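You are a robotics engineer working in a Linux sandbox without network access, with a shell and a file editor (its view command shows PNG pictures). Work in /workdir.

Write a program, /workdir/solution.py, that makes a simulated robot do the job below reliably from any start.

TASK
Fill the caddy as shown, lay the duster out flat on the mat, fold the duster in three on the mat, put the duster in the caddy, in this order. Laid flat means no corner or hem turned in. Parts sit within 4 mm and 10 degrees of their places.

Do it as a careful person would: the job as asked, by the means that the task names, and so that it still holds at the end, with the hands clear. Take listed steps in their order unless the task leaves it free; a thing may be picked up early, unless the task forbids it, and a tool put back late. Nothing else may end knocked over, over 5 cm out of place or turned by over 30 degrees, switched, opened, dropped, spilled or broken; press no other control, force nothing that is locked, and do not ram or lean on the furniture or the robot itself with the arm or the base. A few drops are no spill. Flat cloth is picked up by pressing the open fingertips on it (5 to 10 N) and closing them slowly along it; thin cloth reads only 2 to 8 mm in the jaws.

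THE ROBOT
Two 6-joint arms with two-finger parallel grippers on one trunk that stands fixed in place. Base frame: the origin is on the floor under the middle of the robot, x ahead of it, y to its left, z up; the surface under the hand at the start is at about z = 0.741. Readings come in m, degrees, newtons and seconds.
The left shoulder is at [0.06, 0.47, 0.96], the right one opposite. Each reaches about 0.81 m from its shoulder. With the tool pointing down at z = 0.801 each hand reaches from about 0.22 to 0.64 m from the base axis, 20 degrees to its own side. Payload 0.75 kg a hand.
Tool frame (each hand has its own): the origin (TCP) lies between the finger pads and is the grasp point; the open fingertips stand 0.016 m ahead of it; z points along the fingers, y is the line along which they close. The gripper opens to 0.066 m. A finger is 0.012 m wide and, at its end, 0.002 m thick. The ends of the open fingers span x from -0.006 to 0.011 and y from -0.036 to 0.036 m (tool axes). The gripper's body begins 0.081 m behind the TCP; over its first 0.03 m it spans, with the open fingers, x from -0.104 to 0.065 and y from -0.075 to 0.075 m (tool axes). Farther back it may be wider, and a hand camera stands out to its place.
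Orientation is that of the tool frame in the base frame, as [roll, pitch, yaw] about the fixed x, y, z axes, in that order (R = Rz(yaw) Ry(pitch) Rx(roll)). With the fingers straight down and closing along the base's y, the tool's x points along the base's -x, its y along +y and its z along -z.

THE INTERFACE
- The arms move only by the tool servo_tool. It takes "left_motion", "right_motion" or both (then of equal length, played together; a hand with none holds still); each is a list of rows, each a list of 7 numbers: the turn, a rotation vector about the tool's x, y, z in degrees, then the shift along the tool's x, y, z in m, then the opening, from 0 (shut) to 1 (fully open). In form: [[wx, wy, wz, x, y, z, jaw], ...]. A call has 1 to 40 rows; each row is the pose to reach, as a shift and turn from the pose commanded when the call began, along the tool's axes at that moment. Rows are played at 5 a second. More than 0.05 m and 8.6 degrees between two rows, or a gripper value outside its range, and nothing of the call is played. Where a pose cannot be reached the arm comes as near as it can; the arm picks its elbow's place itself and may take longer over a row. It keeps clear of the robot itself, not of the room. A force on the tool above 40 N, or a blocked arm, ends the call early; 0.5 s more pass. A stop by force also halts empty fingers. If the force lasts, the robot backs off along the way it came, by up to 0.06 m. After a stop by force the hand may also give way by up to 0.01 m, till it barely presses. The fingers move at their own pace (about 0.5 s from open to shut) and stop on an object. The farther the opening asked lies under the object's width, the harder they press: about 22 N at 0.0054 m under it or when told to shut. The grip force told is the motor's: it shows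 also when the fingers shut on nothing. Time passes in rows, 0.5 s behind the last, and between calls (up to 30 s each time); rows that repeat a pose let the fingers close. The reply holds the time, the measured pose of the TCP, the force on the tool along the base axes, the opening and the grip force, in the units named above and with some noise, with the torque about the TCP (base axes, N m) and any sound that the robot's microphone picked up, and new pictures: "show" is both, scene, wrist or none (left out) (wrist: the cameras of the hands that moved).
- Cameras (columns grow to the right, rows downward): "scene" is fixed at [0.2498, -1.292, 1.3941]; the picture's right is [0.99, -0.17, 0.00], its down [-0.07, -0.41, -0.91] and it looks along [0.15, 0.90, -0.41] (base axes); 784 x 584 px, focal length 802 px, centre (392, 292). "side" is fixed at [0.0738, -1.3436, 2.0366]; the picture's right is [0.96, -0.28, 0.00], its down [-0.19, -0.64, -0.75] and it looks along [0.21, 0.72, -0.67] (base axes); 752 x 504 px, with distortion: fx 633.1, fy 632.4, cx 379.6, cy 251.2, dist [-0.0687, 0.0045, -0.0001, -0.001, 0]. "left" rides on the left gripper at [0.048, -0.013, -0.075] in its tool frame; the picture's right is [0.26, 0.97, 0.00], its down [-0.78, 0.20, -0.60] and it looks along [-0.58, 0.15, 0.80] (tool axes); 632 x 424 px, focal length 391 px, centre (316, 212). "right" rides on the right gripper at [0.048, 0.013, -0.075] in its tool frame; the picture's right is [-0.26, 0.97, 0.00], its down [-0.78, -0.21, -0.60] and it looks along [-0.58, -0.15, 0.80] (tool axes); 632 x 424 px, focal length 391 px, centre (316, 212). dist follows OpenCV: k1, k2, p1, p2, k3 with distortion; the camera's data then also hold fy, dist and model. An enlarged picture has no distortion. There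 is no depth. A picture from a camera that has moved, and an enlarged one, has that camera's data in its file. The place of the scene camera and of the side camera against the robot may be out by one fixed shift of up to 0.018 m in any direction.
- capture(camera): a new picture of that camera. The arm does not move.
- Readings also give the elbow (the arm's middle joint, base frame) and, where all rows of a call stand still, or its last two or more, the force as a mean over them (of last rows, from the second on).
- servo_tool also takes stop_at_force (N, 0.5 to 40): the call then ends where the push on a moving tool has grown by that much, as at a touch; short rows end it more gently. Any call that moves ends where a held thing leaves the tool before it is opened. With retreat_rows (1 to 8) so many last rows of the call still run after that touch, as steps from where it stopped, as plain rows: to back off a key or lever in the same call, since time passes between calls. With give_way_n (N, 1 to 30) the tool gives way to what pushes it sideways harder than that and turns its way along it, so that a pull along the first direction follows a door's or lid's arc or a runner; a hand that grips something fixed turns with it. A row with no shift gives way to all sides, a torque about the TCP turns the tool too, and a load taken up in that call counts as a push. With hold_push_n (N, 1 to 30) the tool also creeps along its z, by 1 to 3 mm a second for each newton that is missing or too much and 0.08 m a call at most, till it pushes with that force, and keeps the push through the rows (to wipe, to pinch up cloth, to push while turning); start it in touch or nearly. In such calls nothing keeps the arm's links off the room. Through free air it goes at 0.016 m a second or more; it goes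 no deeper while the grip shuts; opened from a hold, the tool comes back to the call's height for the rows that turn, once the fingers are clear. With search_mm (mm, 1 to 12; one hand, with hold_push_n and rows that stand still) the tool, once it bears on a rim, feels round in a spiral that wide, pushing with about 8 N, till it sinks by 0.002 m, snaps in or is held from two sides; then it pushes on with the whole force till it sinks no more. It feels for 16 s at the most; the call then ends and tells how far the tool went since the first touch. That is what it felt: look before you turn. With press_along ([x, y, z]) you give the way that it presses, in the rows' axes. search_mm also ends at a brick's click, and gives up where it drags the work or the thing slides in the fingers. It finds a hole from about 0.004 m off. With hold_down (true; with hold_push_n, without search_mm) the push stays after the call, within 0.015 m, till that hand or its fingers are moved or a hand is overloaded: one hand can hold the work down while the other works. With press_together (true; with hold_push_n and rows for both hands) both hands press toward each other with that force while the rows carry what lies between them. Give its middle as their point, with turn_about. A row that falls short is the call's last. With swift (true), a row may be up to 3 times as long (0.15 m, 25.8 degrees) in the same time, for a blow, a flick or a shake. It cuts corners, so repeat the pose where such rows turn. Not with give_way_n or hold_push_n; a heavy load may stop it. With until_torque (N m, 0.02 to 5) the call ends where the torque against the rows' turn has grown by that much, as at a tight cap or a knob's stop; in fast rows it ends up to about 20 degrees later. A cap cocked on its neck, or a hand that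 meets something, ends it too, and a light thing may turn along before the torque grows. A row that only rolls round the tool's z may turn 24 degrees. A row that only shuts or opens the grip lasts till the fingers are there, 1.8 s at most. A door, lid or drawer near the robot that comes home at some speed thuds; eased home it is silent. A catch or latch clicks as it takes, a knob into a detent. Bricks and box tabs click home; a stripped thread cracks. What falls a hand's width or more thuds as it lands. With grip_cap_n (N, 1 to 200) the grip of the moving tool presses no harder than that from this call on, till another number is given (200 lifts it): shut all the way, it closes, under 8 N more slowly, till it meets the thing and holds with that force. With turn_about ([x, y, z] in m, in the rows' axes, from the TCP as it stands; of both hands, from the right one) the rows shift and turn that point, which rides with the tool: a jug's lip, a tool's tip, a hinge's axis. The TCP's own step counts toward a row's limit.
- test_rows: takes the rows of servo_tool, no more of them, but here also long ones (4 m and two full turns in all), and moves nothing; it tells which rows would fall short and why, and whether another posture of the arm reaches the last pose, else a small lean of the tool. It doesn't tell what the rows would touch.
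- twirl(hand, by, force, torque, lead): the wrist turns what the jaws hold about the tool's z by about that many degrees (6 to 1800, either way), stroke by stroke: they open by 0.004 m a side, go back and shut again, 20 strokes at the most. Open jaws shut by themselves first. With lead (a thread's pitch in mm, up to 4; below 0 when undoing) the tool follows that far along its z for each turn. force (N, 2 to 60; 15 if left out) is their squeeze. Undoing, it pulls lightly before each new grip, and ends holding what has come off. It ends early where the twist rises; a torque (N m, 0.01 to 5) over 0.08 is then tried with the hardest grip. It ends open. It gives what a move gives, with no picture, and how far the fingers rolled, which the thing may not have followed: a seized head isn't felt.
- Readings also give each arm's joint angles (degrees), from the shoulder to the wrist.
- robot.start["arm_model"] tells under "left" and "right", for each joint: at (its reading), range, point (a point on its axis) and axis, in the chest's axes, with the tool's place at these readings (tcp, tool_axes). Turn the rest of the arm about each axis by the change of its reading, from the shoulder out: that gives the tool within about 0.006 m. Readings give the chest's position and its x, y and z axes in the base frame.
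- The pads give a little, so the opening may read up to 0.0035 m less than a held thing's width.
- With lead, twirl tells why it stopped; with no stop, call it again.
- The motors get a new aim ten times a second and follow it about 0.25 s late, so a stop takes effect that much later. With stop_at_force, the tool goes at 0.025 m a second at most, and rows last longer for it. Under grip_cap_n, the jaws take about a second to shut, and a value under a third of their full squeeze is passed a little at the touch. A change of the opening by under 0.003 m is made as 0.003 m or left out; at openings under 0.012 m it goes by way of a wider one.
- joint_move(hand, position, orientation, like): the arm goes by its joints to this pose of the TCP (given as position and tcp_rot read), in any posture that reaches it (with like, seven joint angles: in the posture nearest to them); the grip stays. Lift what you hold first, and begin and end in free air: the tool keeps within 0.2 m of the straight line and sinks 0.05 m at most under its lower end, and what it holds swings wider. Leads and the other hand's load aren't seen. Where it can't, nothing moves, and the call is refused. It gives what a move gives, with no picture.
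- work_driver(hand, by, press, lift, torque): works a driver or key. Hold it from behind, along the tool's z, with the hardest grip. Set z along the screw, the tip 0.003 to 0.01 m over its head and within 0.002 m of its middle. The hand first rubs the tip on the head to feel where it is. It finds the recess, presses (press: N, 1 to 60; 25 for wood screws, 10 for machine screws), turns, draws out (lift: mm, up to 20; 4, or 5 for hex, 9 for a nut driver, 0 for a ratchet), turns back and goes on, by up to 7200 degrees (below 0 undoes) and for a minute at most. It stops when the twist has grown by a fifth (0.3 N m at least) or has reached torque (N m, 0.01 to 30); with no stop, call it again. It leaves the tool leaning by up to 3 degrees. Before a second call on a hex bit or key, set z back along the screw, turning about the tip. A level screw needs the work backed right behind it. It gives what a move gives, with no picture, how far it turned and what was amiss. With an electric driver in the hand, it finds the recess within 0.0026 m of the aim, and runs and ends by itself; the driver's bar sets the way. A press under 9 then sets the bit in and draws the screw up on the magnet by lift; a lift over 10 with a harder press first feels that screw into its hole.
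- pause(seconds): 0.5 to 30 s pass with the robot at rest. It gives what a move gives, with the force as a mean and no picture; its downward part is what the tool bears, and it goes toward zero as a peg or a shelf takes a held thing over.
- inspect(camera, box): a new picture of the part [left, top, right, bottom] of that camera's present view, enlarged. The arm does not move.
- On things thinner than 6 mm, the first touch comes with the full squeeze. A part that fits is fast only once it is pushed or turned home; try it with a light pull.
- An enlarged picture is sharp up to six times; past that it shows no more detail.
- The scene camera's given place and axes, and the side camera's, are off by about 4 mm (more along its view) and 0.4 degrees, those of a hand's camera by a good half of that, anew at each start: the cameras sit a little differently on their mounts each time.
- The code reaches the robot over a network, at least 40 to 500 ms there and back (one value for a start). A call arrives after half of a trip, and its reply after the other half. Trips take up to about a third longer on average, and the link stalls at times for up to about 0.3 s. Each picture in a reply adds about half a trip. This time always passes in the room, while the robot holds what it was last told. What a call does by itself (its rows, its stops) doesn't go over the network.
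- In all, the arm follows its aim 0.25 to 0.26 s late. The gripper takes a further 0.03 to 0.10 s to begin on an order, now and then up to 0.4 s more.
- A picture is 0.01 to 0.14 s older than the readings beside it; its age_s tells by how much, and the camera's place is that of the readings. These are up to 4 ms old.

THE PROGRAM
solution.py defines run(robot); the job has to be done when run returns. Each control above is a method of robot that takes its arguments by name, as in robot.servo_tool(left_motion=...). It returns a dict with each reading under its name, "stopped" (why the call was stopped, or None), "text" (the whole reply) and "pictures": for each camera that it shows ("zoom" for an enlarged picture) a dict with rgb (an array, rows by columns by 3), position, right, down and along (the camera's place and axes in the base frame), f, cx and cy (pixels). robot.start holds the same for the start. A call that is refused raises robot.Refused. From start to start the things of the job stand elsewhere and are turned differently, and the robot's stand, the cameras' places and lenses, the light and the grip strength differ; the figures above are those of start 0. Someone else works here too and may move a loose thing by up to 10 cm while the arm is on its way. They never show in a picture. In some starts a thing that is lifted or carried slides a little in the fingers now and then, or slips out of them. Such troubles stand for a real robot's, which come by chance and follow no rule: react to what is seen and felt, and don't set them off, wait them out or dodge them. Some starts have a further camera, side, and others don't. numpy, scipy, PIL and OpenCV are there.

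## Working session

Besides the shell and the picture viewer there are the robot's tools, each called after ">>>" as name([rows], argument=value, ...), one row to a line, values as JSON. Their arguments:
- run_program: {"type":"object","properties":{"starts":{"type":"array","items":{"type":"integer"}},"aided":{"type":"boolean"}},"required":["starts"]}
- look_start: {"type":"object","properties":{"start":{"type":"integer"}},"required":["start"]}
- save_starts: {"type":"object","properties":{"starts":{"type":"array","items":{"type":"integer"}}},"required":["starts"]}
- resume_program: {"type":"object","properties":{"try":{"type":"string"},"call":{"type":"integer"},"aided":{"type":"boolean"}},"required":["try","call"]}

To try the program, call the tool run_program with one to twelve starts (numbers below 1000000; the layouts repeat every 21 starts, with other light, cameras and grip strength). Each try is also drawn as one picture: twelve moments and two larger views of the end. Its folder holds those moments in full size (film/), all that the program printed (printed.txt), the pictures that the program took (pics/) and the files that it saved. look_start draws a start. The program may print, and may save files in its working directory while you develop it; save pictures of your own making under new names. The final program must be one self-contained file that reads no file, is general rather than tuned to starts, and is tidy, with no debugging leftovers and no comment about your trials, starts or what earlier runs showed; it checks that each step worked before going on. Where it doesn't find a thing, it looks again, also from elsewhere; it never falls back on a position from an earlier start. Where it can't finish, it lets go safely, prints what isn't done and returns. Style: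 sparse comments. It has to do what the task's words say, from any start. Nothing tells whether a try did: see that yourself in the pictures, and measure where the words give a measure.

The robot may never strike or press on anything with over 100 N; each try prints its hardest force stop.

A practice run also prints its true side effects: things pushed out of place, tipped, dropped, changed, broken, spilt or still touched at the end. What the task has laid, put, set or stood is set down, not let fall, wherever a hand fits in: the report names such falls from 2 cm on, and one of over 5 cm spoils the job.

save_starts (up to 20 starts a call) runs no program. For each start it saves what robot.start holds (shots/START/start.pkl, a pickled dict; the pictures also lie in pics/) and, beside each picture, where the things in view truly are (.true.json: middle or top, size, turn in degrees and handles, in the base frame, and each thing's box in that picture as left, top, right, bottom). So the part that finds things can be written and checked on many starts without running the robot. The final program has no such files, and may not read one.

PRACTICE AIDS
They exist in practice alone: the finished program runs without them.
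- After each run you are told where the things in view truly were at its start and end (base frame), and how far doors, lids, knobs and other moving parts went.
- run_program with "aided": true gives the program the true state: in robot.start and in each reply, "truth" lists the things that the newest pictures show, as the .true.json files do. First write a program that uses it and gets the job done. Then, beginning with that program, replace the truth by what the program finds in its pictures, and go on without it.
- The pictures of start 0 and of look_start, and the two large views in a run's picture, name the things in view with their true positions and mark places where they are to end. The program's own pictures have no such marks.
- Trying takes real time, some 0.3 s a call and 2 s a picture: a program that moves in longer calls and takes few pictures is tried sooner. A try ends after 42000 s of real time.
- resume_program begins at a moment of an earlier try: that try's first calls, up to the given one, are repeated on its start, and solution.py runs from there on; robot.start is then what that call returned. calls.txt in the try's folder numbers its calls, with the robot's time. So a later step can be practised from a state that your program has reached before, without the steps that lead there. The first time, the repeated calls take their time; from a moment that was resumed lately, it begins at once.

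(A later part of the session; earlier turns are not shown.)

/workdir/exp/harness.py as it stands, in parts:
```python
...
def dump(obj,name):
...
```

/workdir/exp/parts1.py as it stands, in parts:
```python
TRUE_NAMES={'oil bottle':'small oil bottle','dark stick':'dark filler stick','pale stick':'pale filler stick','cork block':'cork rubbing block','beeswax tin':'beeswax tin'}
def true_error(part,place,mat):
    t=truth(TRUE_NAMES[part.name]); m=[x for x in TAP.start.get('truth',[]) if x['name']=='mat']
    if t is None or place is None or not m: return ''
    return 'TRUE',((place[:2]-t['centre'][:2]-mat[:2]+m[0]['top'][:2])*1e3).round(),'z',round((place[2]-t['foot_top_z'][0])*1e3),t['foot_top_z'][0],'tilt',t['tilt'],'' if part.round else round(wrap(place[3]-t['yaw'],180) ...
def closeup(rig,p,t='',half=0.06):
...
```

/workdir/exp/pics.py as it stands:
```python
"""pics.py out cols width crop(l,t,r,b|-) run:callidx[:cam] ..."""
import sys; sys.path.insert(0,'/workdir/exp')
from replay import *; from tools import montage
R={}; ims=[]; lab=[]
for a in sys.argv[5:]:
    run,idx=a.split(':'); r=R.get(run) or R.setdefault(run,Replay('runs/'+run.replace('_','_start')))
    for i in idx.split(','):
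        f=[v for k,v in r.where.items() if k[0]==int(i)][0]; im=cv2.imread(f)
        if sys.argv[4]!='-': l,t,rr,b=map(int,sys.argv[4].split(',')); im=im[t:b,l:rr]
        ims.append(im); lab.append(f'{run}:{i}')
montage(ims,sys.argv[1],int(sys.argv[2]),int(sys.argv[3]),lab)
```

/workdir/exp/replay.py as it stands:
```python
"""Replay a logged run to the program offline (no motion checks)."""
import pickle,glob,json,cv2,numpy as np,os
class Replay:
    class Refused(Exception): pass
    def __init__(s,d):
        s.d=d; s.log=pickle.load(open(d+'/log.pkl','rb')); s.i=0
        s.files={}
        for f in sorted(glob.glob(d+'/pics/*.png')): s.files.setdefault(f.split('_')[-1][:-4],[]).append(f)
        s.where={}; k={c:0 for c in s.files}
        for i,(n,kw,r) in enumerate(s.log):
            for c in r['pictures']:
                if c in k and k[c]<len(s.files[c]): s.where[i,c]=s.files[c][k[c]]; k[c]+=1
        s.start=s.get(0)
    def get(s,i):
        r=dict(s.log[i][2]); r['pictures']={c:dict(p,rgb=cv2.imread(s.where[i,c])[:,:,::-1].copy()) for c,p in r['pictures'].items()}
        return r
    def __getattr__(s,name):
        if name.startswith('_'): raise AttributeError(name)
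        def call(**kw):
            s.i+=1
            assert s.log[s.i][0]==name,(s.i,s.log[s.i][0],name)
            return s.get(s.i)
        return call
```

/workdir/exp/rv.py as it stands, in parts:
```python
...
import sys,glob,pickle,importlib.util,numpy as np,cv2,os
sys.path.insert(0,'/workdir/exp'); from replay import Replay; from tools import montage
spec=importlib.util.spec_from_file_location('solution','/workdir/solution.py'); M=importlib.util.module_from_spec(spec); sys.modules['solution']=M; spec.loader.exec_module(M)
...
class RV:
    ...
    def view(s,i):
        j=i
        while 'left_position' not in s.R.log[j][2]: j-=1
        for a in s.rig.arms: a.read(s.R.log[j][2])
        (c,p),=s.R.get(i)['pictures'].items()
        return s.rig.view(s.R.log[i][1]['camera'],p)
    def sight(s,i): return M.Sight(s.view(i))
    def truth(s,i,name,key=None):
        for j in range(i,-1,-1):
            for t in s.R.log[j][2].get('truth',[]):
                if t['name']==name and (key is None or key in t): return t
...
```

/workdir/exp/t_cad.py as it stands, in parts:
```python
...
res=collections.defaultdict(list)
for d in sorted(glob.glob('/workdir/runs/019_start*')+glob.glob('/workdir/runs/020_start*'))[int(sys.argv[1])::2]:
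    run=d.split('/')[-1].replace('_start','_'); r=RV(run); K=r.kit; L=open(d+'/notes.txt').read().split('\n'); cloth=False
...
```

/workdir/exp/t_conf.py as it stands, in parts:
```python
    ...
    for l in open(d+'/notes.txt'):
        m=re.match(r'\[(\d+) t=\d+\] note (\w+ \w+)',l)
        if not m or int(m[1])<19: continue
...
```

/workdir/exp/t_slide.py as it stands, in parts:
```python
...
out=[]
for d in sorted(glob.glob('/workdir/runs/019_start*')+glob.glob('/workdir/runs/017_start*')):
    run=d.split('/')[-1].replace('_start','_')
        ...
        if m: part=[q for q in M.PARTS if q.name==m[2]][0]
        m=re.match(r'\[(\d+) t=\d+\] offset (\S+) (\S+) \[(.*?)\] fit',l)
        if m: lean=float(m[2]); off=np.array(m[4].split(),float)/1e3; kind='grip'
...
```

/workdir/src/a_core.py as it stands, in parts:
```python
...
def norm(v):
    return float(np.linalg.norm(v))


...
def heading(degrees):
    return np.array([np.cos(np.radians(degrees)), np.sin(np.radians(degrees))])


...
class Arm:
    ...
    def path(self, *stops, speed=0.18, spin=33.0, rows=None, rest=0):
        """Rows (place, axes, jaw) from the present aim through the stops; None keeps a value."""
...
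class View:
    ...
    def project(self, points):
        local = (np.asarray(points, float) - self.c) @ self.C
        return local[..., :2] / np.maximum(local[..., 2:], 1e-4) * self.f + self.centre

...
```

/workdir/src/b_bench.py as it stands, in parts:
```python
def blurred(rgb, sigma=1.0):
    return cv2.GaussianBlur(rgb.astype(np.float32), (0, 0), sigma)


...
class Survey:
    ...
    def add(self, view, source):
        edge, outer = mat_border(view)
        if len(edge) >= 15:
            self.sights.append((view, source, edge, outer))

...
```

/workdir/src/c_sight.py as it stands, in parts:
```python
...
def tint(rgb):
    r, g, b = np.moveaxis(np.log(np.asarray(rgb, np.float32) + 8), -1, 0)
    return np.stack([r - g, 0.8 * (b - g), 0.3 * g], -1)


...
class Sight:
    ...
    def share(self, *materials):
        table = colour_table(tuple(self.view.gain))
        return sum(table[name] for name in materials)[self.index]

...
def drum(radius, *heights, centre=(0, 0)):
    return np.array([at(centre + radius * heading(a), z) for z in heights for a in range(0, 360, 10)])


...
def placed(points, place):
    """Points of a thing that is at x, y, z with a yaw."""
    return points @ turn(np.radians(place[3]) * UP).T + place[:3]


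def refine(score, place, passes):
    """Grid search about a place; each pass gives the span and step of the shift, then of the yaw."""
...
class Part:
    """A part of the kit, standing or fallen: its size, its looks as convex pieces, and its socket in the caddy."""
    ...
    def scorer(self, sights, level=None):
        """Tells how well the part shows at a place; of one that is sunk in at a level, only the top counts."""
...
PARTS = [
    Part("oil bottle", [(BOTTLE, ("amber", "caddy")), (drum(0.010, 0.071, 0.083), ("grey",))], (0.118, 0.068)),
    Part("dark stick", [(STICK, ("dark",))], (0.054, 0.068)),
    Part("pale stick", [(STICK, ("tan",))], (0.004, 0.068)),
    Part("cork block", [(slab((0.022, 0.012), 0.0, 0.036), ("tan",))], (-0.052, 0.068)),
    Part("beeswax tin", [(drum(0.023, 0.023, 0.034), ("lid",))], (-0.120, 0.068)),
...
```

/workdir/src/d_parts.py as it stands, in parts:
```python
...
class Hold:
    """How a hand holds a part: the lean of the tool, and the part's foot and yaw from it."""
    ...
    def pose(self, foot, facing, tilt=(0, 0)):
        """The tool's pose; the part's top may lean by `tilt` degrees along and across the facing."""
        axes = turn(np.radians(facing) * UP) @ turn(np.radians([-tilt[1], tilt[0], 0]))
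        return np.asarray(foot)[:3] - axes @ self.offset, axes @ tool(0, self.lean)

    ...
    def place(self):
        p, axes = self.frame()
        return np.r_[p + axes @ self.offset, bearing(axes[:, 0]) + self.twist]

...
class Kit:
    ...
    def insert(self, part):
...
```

```bash
cd /workdir; for s in 113 117; do echo == $s; grep -v -E "view |grasp|shut|carried" runs/021_start$s/notes.txt | sed -n '8,$p' | cut -c1-210 | awk '/FAULT/{f=1} f' | head -60; done
```

```text
== 113
[47 t=86] FAULT cork block
[47 t=86] MISHAP the cork block is not in the hand
[53 t=95] caddy 0.81 [0.5006 -0.4003 0.77 3.4 ] [0.4999 -0.4006 0.77 3.4 ]
[53 t=95] seated cork block -0.05 -0.06 ('TRUE', ([88., -209.]), 'z', 11, 0.743, 'tilt', 90, (-51.6))
[55 t=98] caddy 0.83 [0.5006 -0.4011 0.77 3.2 ] [0.5006 -0.4003 0.77 3.4 ]
[55 t=98] seated cork block 0.02 0.01 ('TRUE', ([88., -209.]), 'z', 11, 0.743, 'tilt', 90, (-51.8))
[57 t=102] note cork block [] 
[59 t=105] note cork block [] 
[61 t=109] note cork block [(0.51, ([0.355, -0.128, 0.743, 146. ]), 0), (0.41, ([0.346, -0.127, 0.743, 170. ]), 1), (0.48, ([0.351, -0.134, 0.743, 235.5 ]), 2)] ('TRUE', ([-2., -1.]), 'z', 0, 0.743, 'tilt', 90,
[63 t=114] note cork block [(0.36, ([0.343, -0.122, 0.743, 144. ]), 1), (0.5, ([0.351, -0.134, 0.743, 235. ]), 2)] ('TRUE', ([-14., 5.]), 'z', 0, 0.743, 'tilt', 90, (-1.0))
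[63 t=114] MISHAP the cork block is not where it was
[69 t=122] note cork block [(0.31, ([0.354, -0.13 , 0.743, 143.5 ]), 0), (0.37, ([0.343, -0.123, 0.743, 144.5 ]), 1), (0.49, ([0.351, -0.134, 0.743, 235. ]), 2)] ('TRUE', ([-3., -4.]), 'z', 0, 0.743, 'tilt', 90
[71 t=124] note cork block [] 
[71 t=124] MISHAP the cork block is not where it was
[77 t=134] caddy 0.8 [0.5004 -0.4006 0.77 3.4 ] [0.5006 -0.4011 0.77 3.2 ]
[77 t=134] seated cork block -0.08 -0.07 ('TRUE', ([52., -138.]), 'z', 11, 0.743, 'tilt', 90, (-49.6))
[79 t=137] caddy 0.84 [0.5004 -0.4006 0.77 3.3 ] [0.5004 -0.4006 0.77 3.4 ]
[79 t=137] seated cork block 0.05 0.04 ('TRUE', ([52., -138.]), 'z', 11, 0.743, 'tilt', 90, (-49.7))
[81 t=141] note cork block [] 
[83 t=144] note cork block [] 
[85 t=148] note cork block [(0.44, ([0.391, -0.198, 0.743, 142.5 ]), 0), (0.4, ([0.38 , -0.195, 0.743, 144.5 ]), 1), (0.45, ([0.387, -0.205, 0.743, 233. ]), 2)] ('TRUE', ([-1., -1.]), 'z', 0, 0.743, 'tilt', 90,
[87 t=152] note cork block [(0.47, ([0.389, -0.2 , 0.743, 143.5 ]), 0), (0.39, ([0.378, -0.199, 0.743, 159.5 ]), 1), (0.46, ([0.385, -0.206, 0.743, 233.5 ]), 2)] ('TRUE', ([-3., -3.]), 'z', 0, 0.743, 'tilt', 90
[89 t=157] note cork block [(0.35, ([0.378, -0.193, 0.743, 141.5 ]), 1), (0.49, ([0.385, -0.205, 0.743, 232.5 ]), 2)] ('TRUE', ([-15., 5.]), 'z', 0, 0.743, 'tilt', 90, (-1.5))
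[89 t=157] MISHAP the cork block is not where it was
[95 t=164] note cork block [(0.34, ([0.391, -0.198, 0.743, 141.5 ]), 0), (0.38, ([0.377, -0.193, 0.743, 141. ]), 1), (0.52, ([0.385, -0.205, 0.743, 232. ]), 2)] ('TRUE', ([-2., -0.]), 'z', 0, 0.743, 'tilt', 90,
[97 t=167] note cork block [(0.37, ([0.388, -0.202, 0.743, 142. ]), 0), (0.38, ([0.376, -0.196, 0.743, 142. ]), 1), (0.56, ([0.385, -0.205, 0.743, 232.5 ]), 2)] ('TRUE', ([-4., -4.]), 'z', 0, 0.743, 'tilt', 90,
[102 t=177] slide right [2. 0. -0.] 0.54 0.54 ('z', 0, 0.769, 'tilt', 90, (89.5))
[104 t=180] down right p [0.3655 -0.0598 0.7602] err [0.3 0.2 0. ] [-0.1 -0. -0.1] F [1.1 0.7 10. ] gap 0.0429 30.6
[109 t=192] note cork block [(0.47, ([0.362, -0.06 , 0.743, 179.5 ]), 2)] ('TRUE', ([-10., 0.]), 'z', 0, 0.743, 'tilt', 90, (89.5))
[111 t=194] note cork block [(0.4, ([0.365, -0.073, 0.743, 269.5 ]), 1), (0.57, ([0.362, -0.06 , 0.743, 180. ]), 2)] ('TRUE', ([-7., -12.]), 'z', 0, 0.743, 'tilt', 90, (-0.5))
[119 t=215] slide right [4. 0. -4.] 0.49 0.49 ('z', 7, 0.76, 'tilt', 172, (0.0))
[121 t=219] down right p [0.3599 -0.0592 0.7814] err [1.2 0.8 5.7] [0. -0.4 0.4] F [-6.1 -14.4 17.5] gap 0.0429 31.1
[126 t=227] note cork block [(0.53, ([0.369, -0.059, 0.743, 90.5 ]), 0), (0.3, ([0.364, -0.065, 0.743, 270. ]), 1), (0.33, ([0.359, -0.059, 0.743, 181. ]), 2)] 
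[128 t=229] note cork block [(0.57, ([0.368, -0.058, 0.743, 91. ]), 0), (0.35, ([0.364, -0.065, 0.743, 271. ]), 1)] 
[131 t=234] offset 0.0 1 [-3.5448 0. -34.7722] fit 0.38 [0.4 -0.4] ('TRUE', ([0., 1.]), 'z', 0, 0.743, 'tilt', 180, (-0.1))
[134 t=239] slide right [2. 0. -6.] 0.45 0.45 ('z', 2, 0.787, 'tilt', 179, (-0.6))
[134 t=239] local caddy 0.79 [-0.6 -0.4 0. 0.1] ('TRUE', ([-1., 2.]), 'z', 2, 0.787, 'tilt', 179, (-0.6))
[146 t=257] TRY cork b 0.0 IN 13.1 f8(-2.0,8.3,7.6|4) f8(0.4,6.7,4.1|4) d8(0.6,5.0,2.6|4) d8(0.5,5.0,0.4|4) d8(0.4,5.1,-0.4|5) s8(-1.6,-1.2,-2.7|2) d8(-2.6,-1.9,-4.6|5) d2(-3.1,-3.2,-7.9|4) d0(-2.3,-2.8,-11.4|4
[151 t=265] caddy 0.76 [0.4993 -0.403 0.77 4.4 ] [0.4998 -0.401 0.77 3.4 ]
[151 t=265] seated cork block 0.34 0.33 
[153 t=268] note oil bottle [(0.49, ([0.352, 0.26 , 0.74 , 180. ]), 0)] 
[155 t=271] note oil bottle [(0.45, ([0.352, 0.26 , 0.74 , 180. ]), 0)] 
[163 t=285] slide left [-2. 0. -0.] 0.31 0.31 
[165 t=289] down left p [0.3441 -0.0001 0.7773] err [0.1 2.5 -1.2] [0.7 0. -0.4] F [-5.9 10.8 9.3] gap 0.0287 31.5
[171 t=300] note oil bottle [(0.52, ([0.343, 0.004, 0.743, 180. ]), 0)] 
[174 t=303] note oil bottle [(0.5, ([0.342, 0.003, 0.743, 180. ]), 0)] 
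[177 t=309] offset 7.0 59 [-2.8742 0. -35.625 ] fit 0.23 [-1.4 0.1] 
[183 t=320] FAULT oil bottle
[185 t=324] slide right [-4. 0. -28.] 0.18 0.13 ('z', 31, 0.759, 'tilt', 2, '')
[185 t=324] local caddy 0.52 [0. -2.4 0. -0.6] ('TRUE', ([3., 1.]), 'z', 31, 0.759, 'tilt', 2, '')
[199 t=351] TRY oil bo 7.0 OUT 0.0 f10(-1.6,9.2,8.1|3) f10(-0.0,6.7,3.3|4) d10(0.8,6.0,2.0|6) s10(0.6,2.3,2.1|8) d10(0.4,1.7,1.9|7) s10(1.8,-1.4,2.0|7) d10(1.6,-2.1,2.1|7) s10(-1.6,-3.5,1.7|5) d10(-1.6,-3.6,1.6
[202 t=354] slide right [-2. 0. -34.] 0.28 0.17 ('z', 31, 0.761, 'tilt', 2, '')
[202 t=354] MISHAP the oil bottle has slid in the fingers
[205 t=360] slide right [-2. 0. -0.] 0.41 0.41 ('z', -1, 0.771, 'tilt', 3, '')
[207 t=364] down right p [0.3444 0.0039 0.8099] err [-0.6 -0.2 -0.8] [-0. -0.1 0. ] F [2.2 5.2 7.9] gap 0.0287 30.9
[216 t=376] note oil bottle [(0.55, ([0.341, -0. , 0.743, 180. ]), 0)] ('TRUE', ([0., 2.]), 'z', 0, 0.743, 'tilt', 0, '')
[218 t=378] note oil bottle [(0.5, ([0.341, -0. , 0.743, 180. ]), 0)] ('TRUE', ([0., 1.]), 'z', 0, 0.743, 'tilt', 0, '')
[224 t=387] offset 7.0 59 [-4.4742 0. -37.5911] fit 0.21 [1.2 0.3] ('TRUE', ([1., 1.]), 'z', -1, 0.744, 'tilt', 0, '')
[227 t=394] slide right [0. 0. -2.] 0.33 0.33 ('z', 2, 0.787, 'tilt', 1, '')
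[227 t=394] local caddy 0.19 [2.6 9. 0. 1.2] ('TRUE', ([-3., 1.]), 'z', 2, 0.787, 'tilt', 1, '')
== 117
[49 t=66] FAULT cork block
[49 t=66] MISHAP the cork block is not in the hand
[55 t=72] caddy 0.78 [0.5045 -0.4173 0.77 0.8 ] [0.5048 -0.4165 0.77 0.8 ]
[55 t=72] seated cork block 0.04 0.03 ('TRUE', ([74., -180.]), 'z', 11, 0.743, 'tilt', 90, (-47.2))
[57 t=75] caddy 0.81 [0.5038 -0.418 0.77 0.7 ] [0.5045 -0.4173 0.77 0.8 ]
[57 t=75] seated cork block 0.04 0.03 ('TRUE', ([73., -181.]), 'z', 11, 0.743, 'tilt', 90, (-47.3))
[59 t=78] note cork block [] 
[61 t=81] note cork block [] 
[63 t=84] note cork block [(0.44, ([0.381, -0.172, 0.743, 139. ]), 0), (0.48, ([0.369, -0.165, 0.743, 139. ]), 1), (0.51, ([0.375, -0.179, 0.743, 229.5 ]), 2)] ('TRUE', ([3., -3.]), 'z', 0, 0.743, 'tilt', 90, (
[65 t=87] note cork block [(0.42, ([0.379, -0.171, 0.743, 138. ]), 0), (0.37, ([0.366, -0.165, 0.743, 139. ]), 1), (0.53, ([0.374, -0.177, 0.743, 229. ]), 2)] ('TRUE', ([1., -1.]), 'z', 0, 0.743, 'tilt', 90, (0
[68 t=90] note cork block [(0.42, ([0.379, -0.172, 0.743, 139. ]), 0), (0.43, ([0.365, -0.167, 0.743, 138.5 ]), 1), (0.58, ([0.374, -0.177, 0.743, 229. ]), 2)] ('TRUE', ([2., -2.]), 'z', 0, 0.743, 'tilt', 90, (
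[73 t=97] slide right [4. 0. -4.] 0.55 0.55 ('z', 1, 0.768, 'tilt', 91, (-88.9))
[75 t=99] down right p [0.3614 -0.0602 0.7614] err [-0.7 -0.2 0.9] [-0.3 -0. 0.1] F [0.3 0. 10.5] gap 0.0429 19.1
[80 t=109] note cork block [(0.31, ([0.364, -0.061, 0.743, 89.5 ]), 0), (0.3, ([0.367, -0.075, 0.743, 270. ]), 1), (0.47, ([0.36 , -0.061, 0.743, 179. ]), 2)] ('TRUE', ([-4., 1.]), 'z', 0, 0.743, 'tilt', 90, (0
[82 t=111] note cork block [(0.32, ([0.364, -0.059, 0.743, 89.5 ]), 0), (0.43, ([0.364, -0.073, 0.743, 269.5 ]), 1), (0.61, ([0.36 , -0.06 , 0.743, 179.5 ]), 2)] ('TRUE', ([-4., 2.]), 'z', 0, 0.743, 'tilt', 90,
[93 t=131] slide right [2. 0. -0.] 0.5 0.5 ('z', 1, 0.766, 'tilt', 0, (0.2))
[95 t=134] down right p [0.3541 -0.0585 0.7787] err [0.3 1.5 1.5] [0.2 0.1 0.1] F [-5.2 -13.3 12.6] gap 0.0431 20.0
[100 t=140] note cork block [(0.55, ([0.358, -0.06 , 0.743, 90.5 ]), 0), (0.31, ([0.347, -0.06 , 0.743, 180.5 ]), 2)] ('TRUE', ([2., -0.]), 'z', 0, 0.743, 'tilt', 0, (1.5))
[103 t=142] note cork block [(0.58, ([0.357, -0.06 , 0.743, 90.5 ]), 0), (0.33, ([0.353, -0.067, 0.743, 270. ]), 1)] ('TRUE', ([2., 0.]), 'z', 0, 0.743, 'tilt', 0, (1.5))
[109 t=149] offset 0.0 0 [-5.1921 0. -35.3088] fit 0.39 [-0. -0.4] ('TRUE', ([2., -0.]), 'z', 0, 0.743, 'tilt', 0, (1.0))
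[112 t=153] slide right [0. 0. 2.] 0.5 0.5 ('z', -2, 0.79, 'tilt', 1, (1.0))
[112 t=153] local caddy 0.8 [1.8 1.8 0. 0.1] ('TRUE', ([6., 1.]), 'z', -2, 0.79, 'tilt', 1, (1.0))
[125 t=166] TRY cork b 0.0 IN 17.5 f8(-1.0,6.9,9.3|5) f8(0.2,5.3,6.2|4) d8(0.3,6.8,4.1|5) d8(-1.9,7.0,0.4|5) d8(-1.3,7.0,-0.1|7) s8(-0.3,0.5,-1.3|5) d8(0.2,-0.1,-3.0|6) d8(0.2,-0.2,-5.1|6) d2(0.5,0.2,-8.8|5) d0
[130 t=172] caddy 0.74 [0.5043 -0.4177 0.77 1. ] [0.5056 -0.4162 0.77 0.8 ]
[130 t=172] seated cork block 0.3 0.21 ('TRUE', ([5., -1.]), 'z', 0, 0.754, 'tilt', 0, (1.0))
[132 t=175] note oil bottle [(0.48, ([0.419, 0.34 , 0.74 , 180. ]), 0)] ('TRUE', ([-4., -0.]), 'z', 0, 0.74, 'tilt', 0, '')
[135 t=176] note oil bottle [(0.42, ([0.42, 0.34, 0.74, 180. ]), 0)] ('TRUE', ([-4., -0.]), 'z', 0, 0.74, 'tilt', 0, '')
[143 t=188] slide left [4. 0. -6.] 0.22 0.22 ('z', 3, 0.766, 'tilt', 2, '')
[145 t=190] down left p [0.3422 -0.0019 0.7801] err [1.2 1.4 1.7] [0.2 -0.5 -0.2] F [0.7 1.1 11. ] gap 0.0289 19.9
[151 t=200] note oil bottle [(0.54, ([0.342, 0.005, 0.743, 180. ]), 0)] ('TRUE', ([1., 2.]), 'z', 0, 0.743, 'tilt', 0, '')
[153 t=201] note oil bottle [(0.51, ([0.342, 0.004, 0.743, 180. ]), 0)] ('TRUE', ([1., 1.]), 'z', 0, 0.743, 'tilt', 0, '')
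[157 t=206] offset 8.0 59 [-1.2468 0. -33.8161] fit 0.23 [0.2 -0.3] ('TRUE', ([0., 1.]), 'z', 0, 0.743, 'tilt', 0, '')
[163 t=215] FAULT oil bottle
[165 t=219] slide right [0. 0. -24.] 0.17 0.14 ('z', 25, 0.764, 'tilt', 2, '')
[165 t=219] local caddy 0.52 [0. -1.4 0. -1.2] ('TRUE', ([4., 3.]), 'z', 25, 0.764, 'tilt', 2, '')
[173 t=228] TRY oil bo 8.0 IN 19.6 f10(1.1,13.2,25.2|12) f10(0.3,12.8,24.7|14) f10(-0.4,10.7,24.5|18) s10(0.8,-16.1,19.4|13) d10(1.8,-17.3,18.3|16) d5(1.3,-22.8,9.9|11) d0(2.0,-24.3,4.9|13) (0.754, 'tilt', 1, '
[178 t=234] caddy 0.71 [0.4998 -0.4321 0.77 -5.4 ] [0.5043 -0.4191 0.77 -0.2 ]
[178 t=234] seated oil bottle 0.45 0.21 ('TRUE', ([5., 2.]), 'z', 0, 0.754, 'tilt', 0, '')
[178 t=234] end
```

```bash
cd /workdir && for s in 114 116; do grep -E "note (dark|pale)|MISHAP" runs/021_start$s/notes.txt | awk '/MISHAP the (pale|dark) stick is not in/{f=1} f' | grep -v "\[\] $" | cut -c1-190 | head -16; done
```

```text
[52 t=66] MISHAP the pale stick is not in the hand
[66 t=84] note pale stick [(0.53, ([0.355, -0.169, 0.743, 180. ]), 0), (0.61, ([0.372, -0.159, 0.743, 29. ]), 1)] ('TRUE', ([-11., -5.]), 'z', 1, 0.742, 'tilt', 90, '')
[68 t=88] note pale stick [(0.44, ([0.367, -0.16 , 0.743, 180. ]), 0), (0.61, ([0.37 , -0.159, 0.743, 28. ]), 1)] ('TRUE', ([2., 3.]), 'z', 1, 0.742, 'tilt', 90, '')
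[71 t=91] note pale stick [(0.63, ([0.36 , -0.165, 0.743, 208.5 ]), 1)] ('TRUE', ([-5., -1.]), 'z', 1, 0.742, 'tilt', 90, '')
[71 t=91] MISHAP the pale stick lies the other way round
[77 t=97] note pale stick [(0.39, ([0.365, -0.161, 0.743, 180. ]), 0), (0.52, ([0.371, -0.159, 0.743, 28.5 ]), 1)] ('TRUE', ([-0., 2.]), 'z', 1, 0.742, 'tilt', 90, '')
[77 t=97] MISHAP the pale stick lies the other way round
[83 t=102] note pale stick [(0.43, ([0.367, -0.16 , 0.743, 180. ]), 0), (0.6, ([0.361, -0.165, 0.743, 208. ]), 1)] ('TRUE', ([2., 4.]), 'z', 1, 0.742, 'tilt', 90, '')
[83 t=102] MISHAP the pale stick lies the other way round
[89 t=107] note pale stick [(0.41, ([0.365, -0.162, 0.743, 180. ]), 0), (0.58, ([0.361, -0.165, 0.743, 209. ]), 1)] ('TRUE', ([-0., 2.]), 'z', 1, 0.742, 'tilt', 90, '')
[92 t=110] note pale stick [(0.32, ([0.351, -0.17 , 0.743, 180. ]), 0), (0.63, ([0.361, -0.165, 0.743, 208.5 ]), 1)] ('TRUE', ([-15., -7.]), 'z', 1, 0.742, 'tilt', 90, '')
[104 t=129] note pale stick [(0.4, ([0.337, -0.062, 0.743, 180. ]), 0), (0.68, ([0.349, -0.061, 0.743, 179. ]), 1)] ('TRUE', ([-17., 3.]), 'z', 1, 0.742, 'tilt', 90, '')
[107 t=131] note pale stick [(0.33, ([0.335, -0.067, 0.743, 180. ]), 0), (0.63, ([0.349, -0.062, 0.743, 179.5 ]), 1)] ('TRUE', ([-18., -2.]), 'z', 1, 0.742, 'tilt', 90, '')
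[125 t=159] note pale stick [(0.62, ([0.349, -0.061, 0.743, 180. ]), 0), (0.35, ([0.359, -0.054, 0.743, 217. ]), 1)] ('TRUE', ([-0., 2.]), 'z', 0, 0.743, 'tilt', 0, '')
[127 t=161] note pale stick [(0.64, ([0.35 , -0.061, 0.743, 180. ]), 0), (0.33, ([0.344, -0.068, 0.743, 227.5 ]), 1)] ('TRUE', ([0., 2.]), 'z', 0, 0.743, 'tilt', 0, '')
[185 t=229] MISHAP the oil bottle is not in the hand
[159 t=229] MISHAP the dark stick is not in the hand
[173 t=248] note dark stick [(0.3, ([0.399, -0.153, 0.743, 180. ]), 0), (0.66, ([0.401, -0.147, 0.743, 248.5 ]), 1)] ('TRUE', ([-5., -9.]), 'z', 1, 0.742, 'tilt', 90, '')
[175 t=252] note dark stick [(0.44, ([0.402, -0.143, 0.743, 180. ]), 0), (0.59, ([0.401, -0.147, 0.743, 248.5 ]), 1)] ('TRUE', ([-2., 1.]), 'z', 1, 0.742, 'tilt', 90, '')
[178 t=255] note dark stick [(0.32, ([0.401, -0.144, 0.743, 180. ]), 0), (0.55, ([0.401, -0.148, 0.743, 248.5 ]), 1)] ('TRUE', ([-3., -0.]), 'z', 1, 0.742, 'tilt', 90, '')
[191 t=278] note dark stick [(0.4, ([0.351, -0.061, 0.743, 180. ]), 0), (0.55, ([0.372, -0.061, 0.743, 0. ]), 1)] ('TRUE', ([-17., 1.]), 'z', 1, 0.742, 'tilt', 90, '')
[191 t=278] MISHAP the dark stick lies the other way round
[197 t=289] note dark stick [(0.43, ([0.351, -0.061, 0.743, 180. ]), 0), (0.57, ([0.362, -0.061, 0.743, 179.5 ]), 1)] ('TRUE', ([-16., 1.]), 'z', 1, 0.742, 'tilt', 90, '')
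[197 t=289] MISHAP the dark stick lies the other way round
[203 t=301] note dark stick [(0.43, ([0.351, -0.061, 0.743, 180. ]), 0), (0.58, ([0.372, -0.061, 0.743, -0.5 ]), 1)] ('TRUE', ([-16., 1.]), 'z', 1, 0.742, 'tilt', 90, '')
[203 t=301] MISHAP the dark stick lies the other way round
[209 t=312] note dark stick [(0.43, ([0.351, -0.06 , 0.743, 180. ]), 0), (0.57, ([0.362, -0.061, 0.743, 179.5 ]), 1)] ('TRUE', ([-16., 1.]), 'z', 1, 0.742, 'tilt', 90, '')
[209 t=312] MISHAP the dark stick lies the other way round
[215 t=324] note dark stick [(0.44, ([0.351, -0.061, 0.743, 180. ]), 0), (0.6, ([0.361, -0.061, 0.743, 180. ]), 1)] ('TRUE', ([-17., 0.]), 'z', 1, 0.742, 'tilt', 90, '')
[217 t=326] note dark stick [(0.33, ([0.374, -0.064, 0.743, 180. ]), 0), (0.6, ([0.372, -0.061, 0.743, 0. ]), 1)] ('TRUE', ([7., -2.]), 'z', 1, 0.742, 'tilt', 90, '')
[217 t=326] MISHAP the dark stick lies the other way round
[223 t=338] note dark stick [(0.42, ([0.351, -0.06 , 0.743, 180. ]), 0), (0.58, ([0.363, -0.06 , 0.743, 180. ]), 1)] ('TRUE', ([-16., 1.]), 'z', 1, 0.742, 'tilt', 90, '')
```

```bash
cd /workdir && python exp/pics.py /tmp/a.png 4 400 180,0,480,220 021_114:68,71,104,107 021_116:178,191,215,217
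```

```text
(no output)
```

View /tmp/a.png

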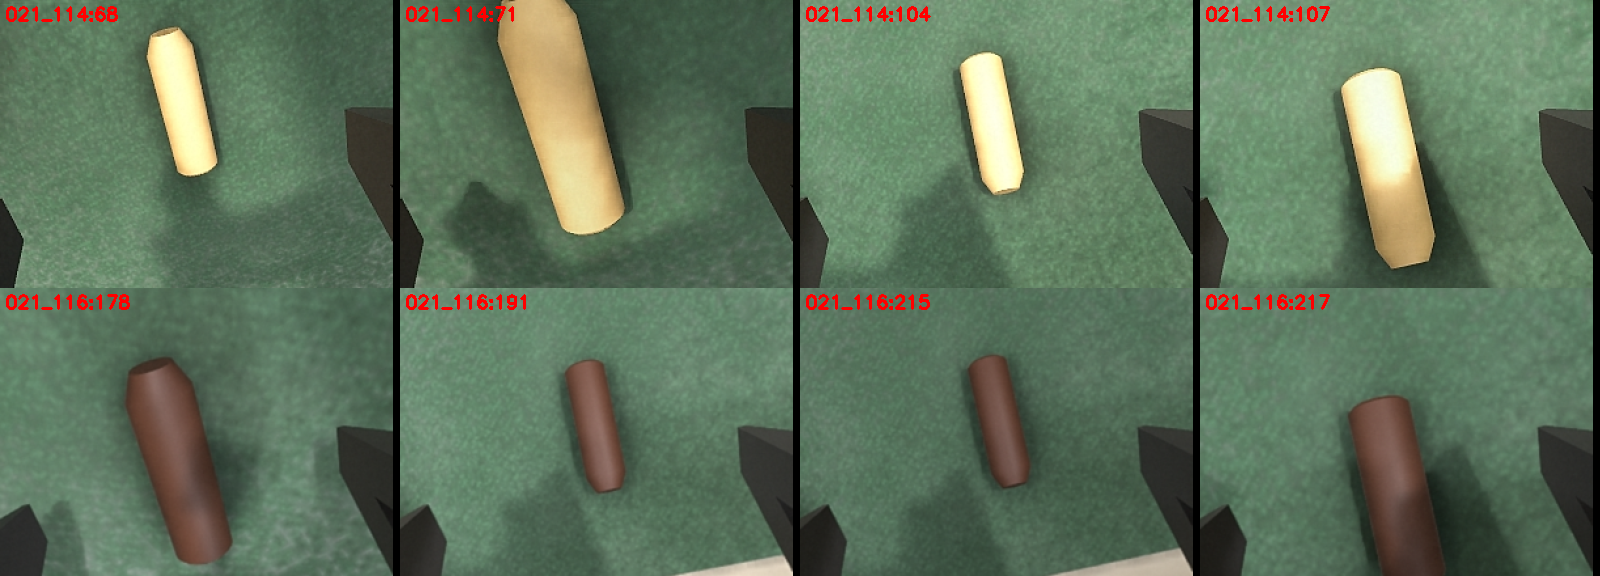

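```bash
cd /workdir && cat > exp/t_tip.py <<'E'
import sys; sys.path.insert(0,'/workdir/exp')
from rv import *
cases=[('021_114',2,[(66,208),(68,208),(71,208),(77,208),(83,208),(89,208),(92,208),(104,180),(107,180)]),('021_116',1,[(173,248),(175,248),(178,248),(191,180),(197,180),(215,180),(217,180),(223,180)])]
D=[]
for run,k,L in cases:
    r=RV(run)
    for i,yaw in L:
        t=r.truth(i,M.TRUE_NAMES[M.PARTS[k].name]); D.append((r.sight(i),k,np.array(t['centre'][:2])+r.gauge[:2],yaw))
for h,rt in ((0.046,0.0056),(0.044,0.0052),(0.043,0.005),(0.042,0.005),(0.043,0.0045)):
    out=[];tot=0
    for s,k,c,yaw in D:
        sh=M.Part('s',[(np.vstack([M.drum(0.008,0,h),M.drum(rt,0.05)]),M.PARTS[k].pieces[0][1])]).fallen[0]; sc=sh.scorer([s])
        f=[M.refine(sc,np.r_[c+0.005*M.heading(y),0.743,y],[(0.008,0.001,4,2),(0.002,0.0004,2,1),(0.0006,0.0002,1,0.5)])[0] for y in (yaw,yaw+180)]
        out.append(round(100*(f[0]-f[1]))); tot+=f[0]
    print(h,rt,round(tot/len(D),3),out)
E
python exp/t_tip.py; cat > exp/t_tpl.py <<'E'
import sys; sys.path.insert(0,'/workdir/exp')
from rv import *
import re
out=[]
for d in sorted(glob.glob('/workdir/runs/019_start*')+glob.glob('/workdir/runs/017_start*')+glob.glob('/workdir/runs/021_start*')):
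    run=d.split('/')[-1].replace('_start','_'); r=RV(run); part=None; seen=set()
    for l in open(d+'/notes.txt'):
        m=re.match(r'\[(\d+) t=\d+\] note (\w+ \w+)',l)
        if m: part=[q for q in M.PARTS if q.name==m[2]][0]
        m=re.match(r'\[(\d+) t=\d+\] offset (\S+) (\S+) \[(.*?)\] fit',l)
        if m:
            s0=r.sight(int(m[1])); h=M.Hold(r.rig.right,part,float(m[2]),90 if not part.round else 0); h.offset=np.array(m[4].split(),float)/1e3
            top=part.solid[part.solid[:,2]>part.height-0.001]; top=top*[0.85,0.85,1]
            mask=np.zeros(s0.free.shape,np.uint8); cv2.fillConvexPoly(mask,cv2.convexHull(s0.view.project(M.placed(top,h.place())).round().astype(np.int32)),1); mask=(mask*s0.free)>0; first=True
            continue
        m=re.match(r'\[(\d+) t=\d+\] (local caddy|slide right)',l)
        if not m or m[1] in seen or not part or 'local caddy' not in l and 'slide' not in l: continue
        seen.add(m[1]); i=int(m[1]); s=r.sight(i); t=r.truth(i,M.TRUE_NAMES[part.name])
        try: ts=h.place()[2]-t['foot_top_z'][0]
        except NameError: continue
        if t['tilt']>30 or h.part is not part or r.rig.right.pose[0][1]>-0.15: continue
        dt=M.tint(M.blurred(s.view.rgb,2)[mask])-M.tint(M.blurred(s0.view.rgb,2)[mask]); e=np.linalg.norm(dt,axis=1)
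        sh=lambda x:x.share(*part.pieces[-1][1])[mask].mean()
        out.append((run,i,first,part.name,ts*1e3,mask.sum(),np.median(e),np.percentile(e,75),(e>0.2).mean(),sh(s0),sh(s))); first=False
pickle.dump(out,open('/tmp/tpl.pkl','wb'))
np.set_printoptions(precision=2,suppress=True)
for n in sorted({x[3] for x in out}):
    a=np.array([x[4:] for x in out if x[3]==n and x[4]<8]); print(n,len(a),'px',a[:,1].min(),*[np.percentile(a[:,k],[0,50,95,100]) for k in range(2,7)])
for x in out:
    if x[4]>8 or x[8]>0.3: print(x[:4],np.array(x[4:]))
E
python exp/t_tpl.py
```

```text
0.046 0.0056 0.533 [0, 4, 2, 3, 4, 3, -1, 2, 10, 1, -2, -3, 0, -2, 1, 1, -3]
0.044 0.0052 0.564 [0, 7, 8, 7, 7, 7, 10, 5, 14, 2, 3, 6, 4, 4, 3, 10, 2]
0.043 0.005 0.568 [0, 8, 10, 8, 7, 7, 11, 6, 14, 2, 4, 10, 6, 4, 6, 12, 2]
0.042 0.005 0.564 [0, 8, 11, 9, 8, 8, 12, 7, 14, 3, 5, 9, 6, 4, 6, 13, 2]
0.043 0.0045 0.571 [1, 8, 11, 9, 8, 8, 13, 8, 13, 3, 6, 13, 6, 5, 6, 12, 3]
numpy/_core/fromnumeric.py:3860: RuntimeWarning: Mean of empty slice.
  return _methods._mean(a, axis=axis, dtype=dtype,
numpy/_core/_methods.py:144: RuntimeWarning: invalid value encountered in divide
  ret = ret.dtype.type(ret / rcount)
Traceback (most recent call last):
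  File "/workdir/exp/t_tpl.py", line 24, in <module>
    out.append((run,i,first,part.name,ts*1e3,mask.sum(),np.median(e),np.percentile(e,75),(e>0.2).mean(),sh(s0),sh(s))); first=False
                                                                     ~~~~~~~~~~~~~^^^^^^
IndexError: index -1 is out of bounds for axis 0 with size 0
```

```bash
cd /workdir && sed -i 's/top=part.solid\[part.solid\[:,2\]>part.height-0.001\]; top=top\*\[0.85,0.85,1\]/top=np.maximum(part.pieces[-1][0],[-9,-9,part.height-float(sys.argv[1])])*[0.85,0.85,1]/; s/        dt=M.tint/        if mask.sum()<50: print("empty",run,i,part.name,h.lean); continue\n        dt=M.tint/' exp/t_tpl.py && python exp/t_tpl.py 0.008 2>&1 | cut -c1-200
```

```text
beeswax tin 37 px 19607.0 [0.09 0.12 0.14 0.14] [0.14 0.18 0.2  0.23] [0.09 0.19 0.26 0.31] [0.7  0.77 0.81 0.81] [0.54 0.64 0.71 0.71]
cork block 40 px 13104.0 [0.04 0.09 0.12 0.16] [0.07 0.14 0.17 0.22] [0.   0.01 0.17 0.32] [0.65 0.74 0.85 0.86] [0.59 0.72 0.79 0.85]
dark stick 56 px 1240.0 [0.04 0.08 0.18 0.19] [0.05 0.1  0.21 0.25] [0.   0.06 0.28 0.44] [0.74 0.85 0.9  0.92] [0.67 0.81 0.88 0.9 ]
oil bottle 43 px 4631.0 [0.04 0.08 0.21 0.23] [0.08 0.15 0.27 0.29] [0.07 0.16 0.57 0.73] [0.57 0.85 0.91 0.91] [0.22 0.61 0.78 0.8 ]
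pale stick 44 px 1168.0 [0.02 0.06 0.15 0.17] [0.03 0.08 0.21 0.22] [0.   0.   0.32 0.35] [0.63 0.79 0.94 0.95] [0.51 0.8  0.88 0.9 ]
('017_42', 191, True, 'pale stick') [  -0.5  1842.      0.14    0.21    0.35    0.95    0.85]
('017_42', 210, False, 'pale stick') [  -1.71 1842.      0.16    0.22    0.35    0.95    0.86]
('017_46', 518, False, 'beeswax tin') [    2.5  21088.       0.14     0.23     0.31     0.81     0.68]
('017_50', 48, True, 'oil bottle') [   -0.86 10478.       0.14     0.24     0.31     0.86     0.44]
('017_59', 48, True, 'oil bottle') [   -2.33 10041.       0.23     0.29     0.68     0.8      0.3 ]
('017_59', 67, False, 'oil bottle') [   -1.95 10041.       0.22     0.24     0.73     0.8      0.26]
('017_59', 143, False, 'dark stick') [  -1.   2308.      0.19    0.25    0.44    0.81    0.76]
('017_59', 158, False, 'dark stick') [  -3.21 2308.      0.18    0.21    0.32    0.81    0.76]
('019_101', 44, True, 'oil bottle') [  -2.81 9283.      0.22    0.28    0.59    0.76    0.22]
('019_102', 146, True, 'pale stick') [  -1.56 1870.      0.14    0.22    0.33    0.63    0.78]
('019_103', 177, True, 'cork block') [    4.35 14310.       0.16     0.22     0.32     0.78     0.67]
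('019_107', 45, True, 'oil bottle') [   35.98 12368.       0.47     0.52     1.       0.83     0.35]
('019_107', 63, False, 'oil bottle') [   40.72 12368.       0.56     0.58     1.       0.83     0.3 ]
('019_107', 67, False, 'oil bottle') [   42.17 12368.       0.52     0.54     1.       0.83     0.49]
('019_107', 86, False, 'oil bottle') [   39.31 12368.       0.51     0.54     1.       0.83     0.42]
('019_107', 90, False, 'oil bottle') [   41.05 12368.       0.47     0.5      1.       0.83     0.28]
('021_113', 185, True, 'oil bottle') [  31.26 9670.      0.49    0.53    1.      0.9     0.31]
('021_113', 202, False, 'oil bottle') [  30.82 9670.      0.5     0.53    1.      0.9     0.34]
('021_113', 229, False, 'oil bottle') [    4.12 11126.       0.14     0.25     0.34     0.91     0.66]
('021_113', 231, False, 'oil bottle') [    6.01 11126.       0.15     0.27     0.35     0.91     0.55]
('021_115', 51, True, 'dark stick') [  19.93 1295.      0.24    0.25    0.76    0.9     0.06]
('021_117', 165, True, 'oil bottle') [  24.55 9414.      0.5     0.55    1.      0.87    0.24]
```

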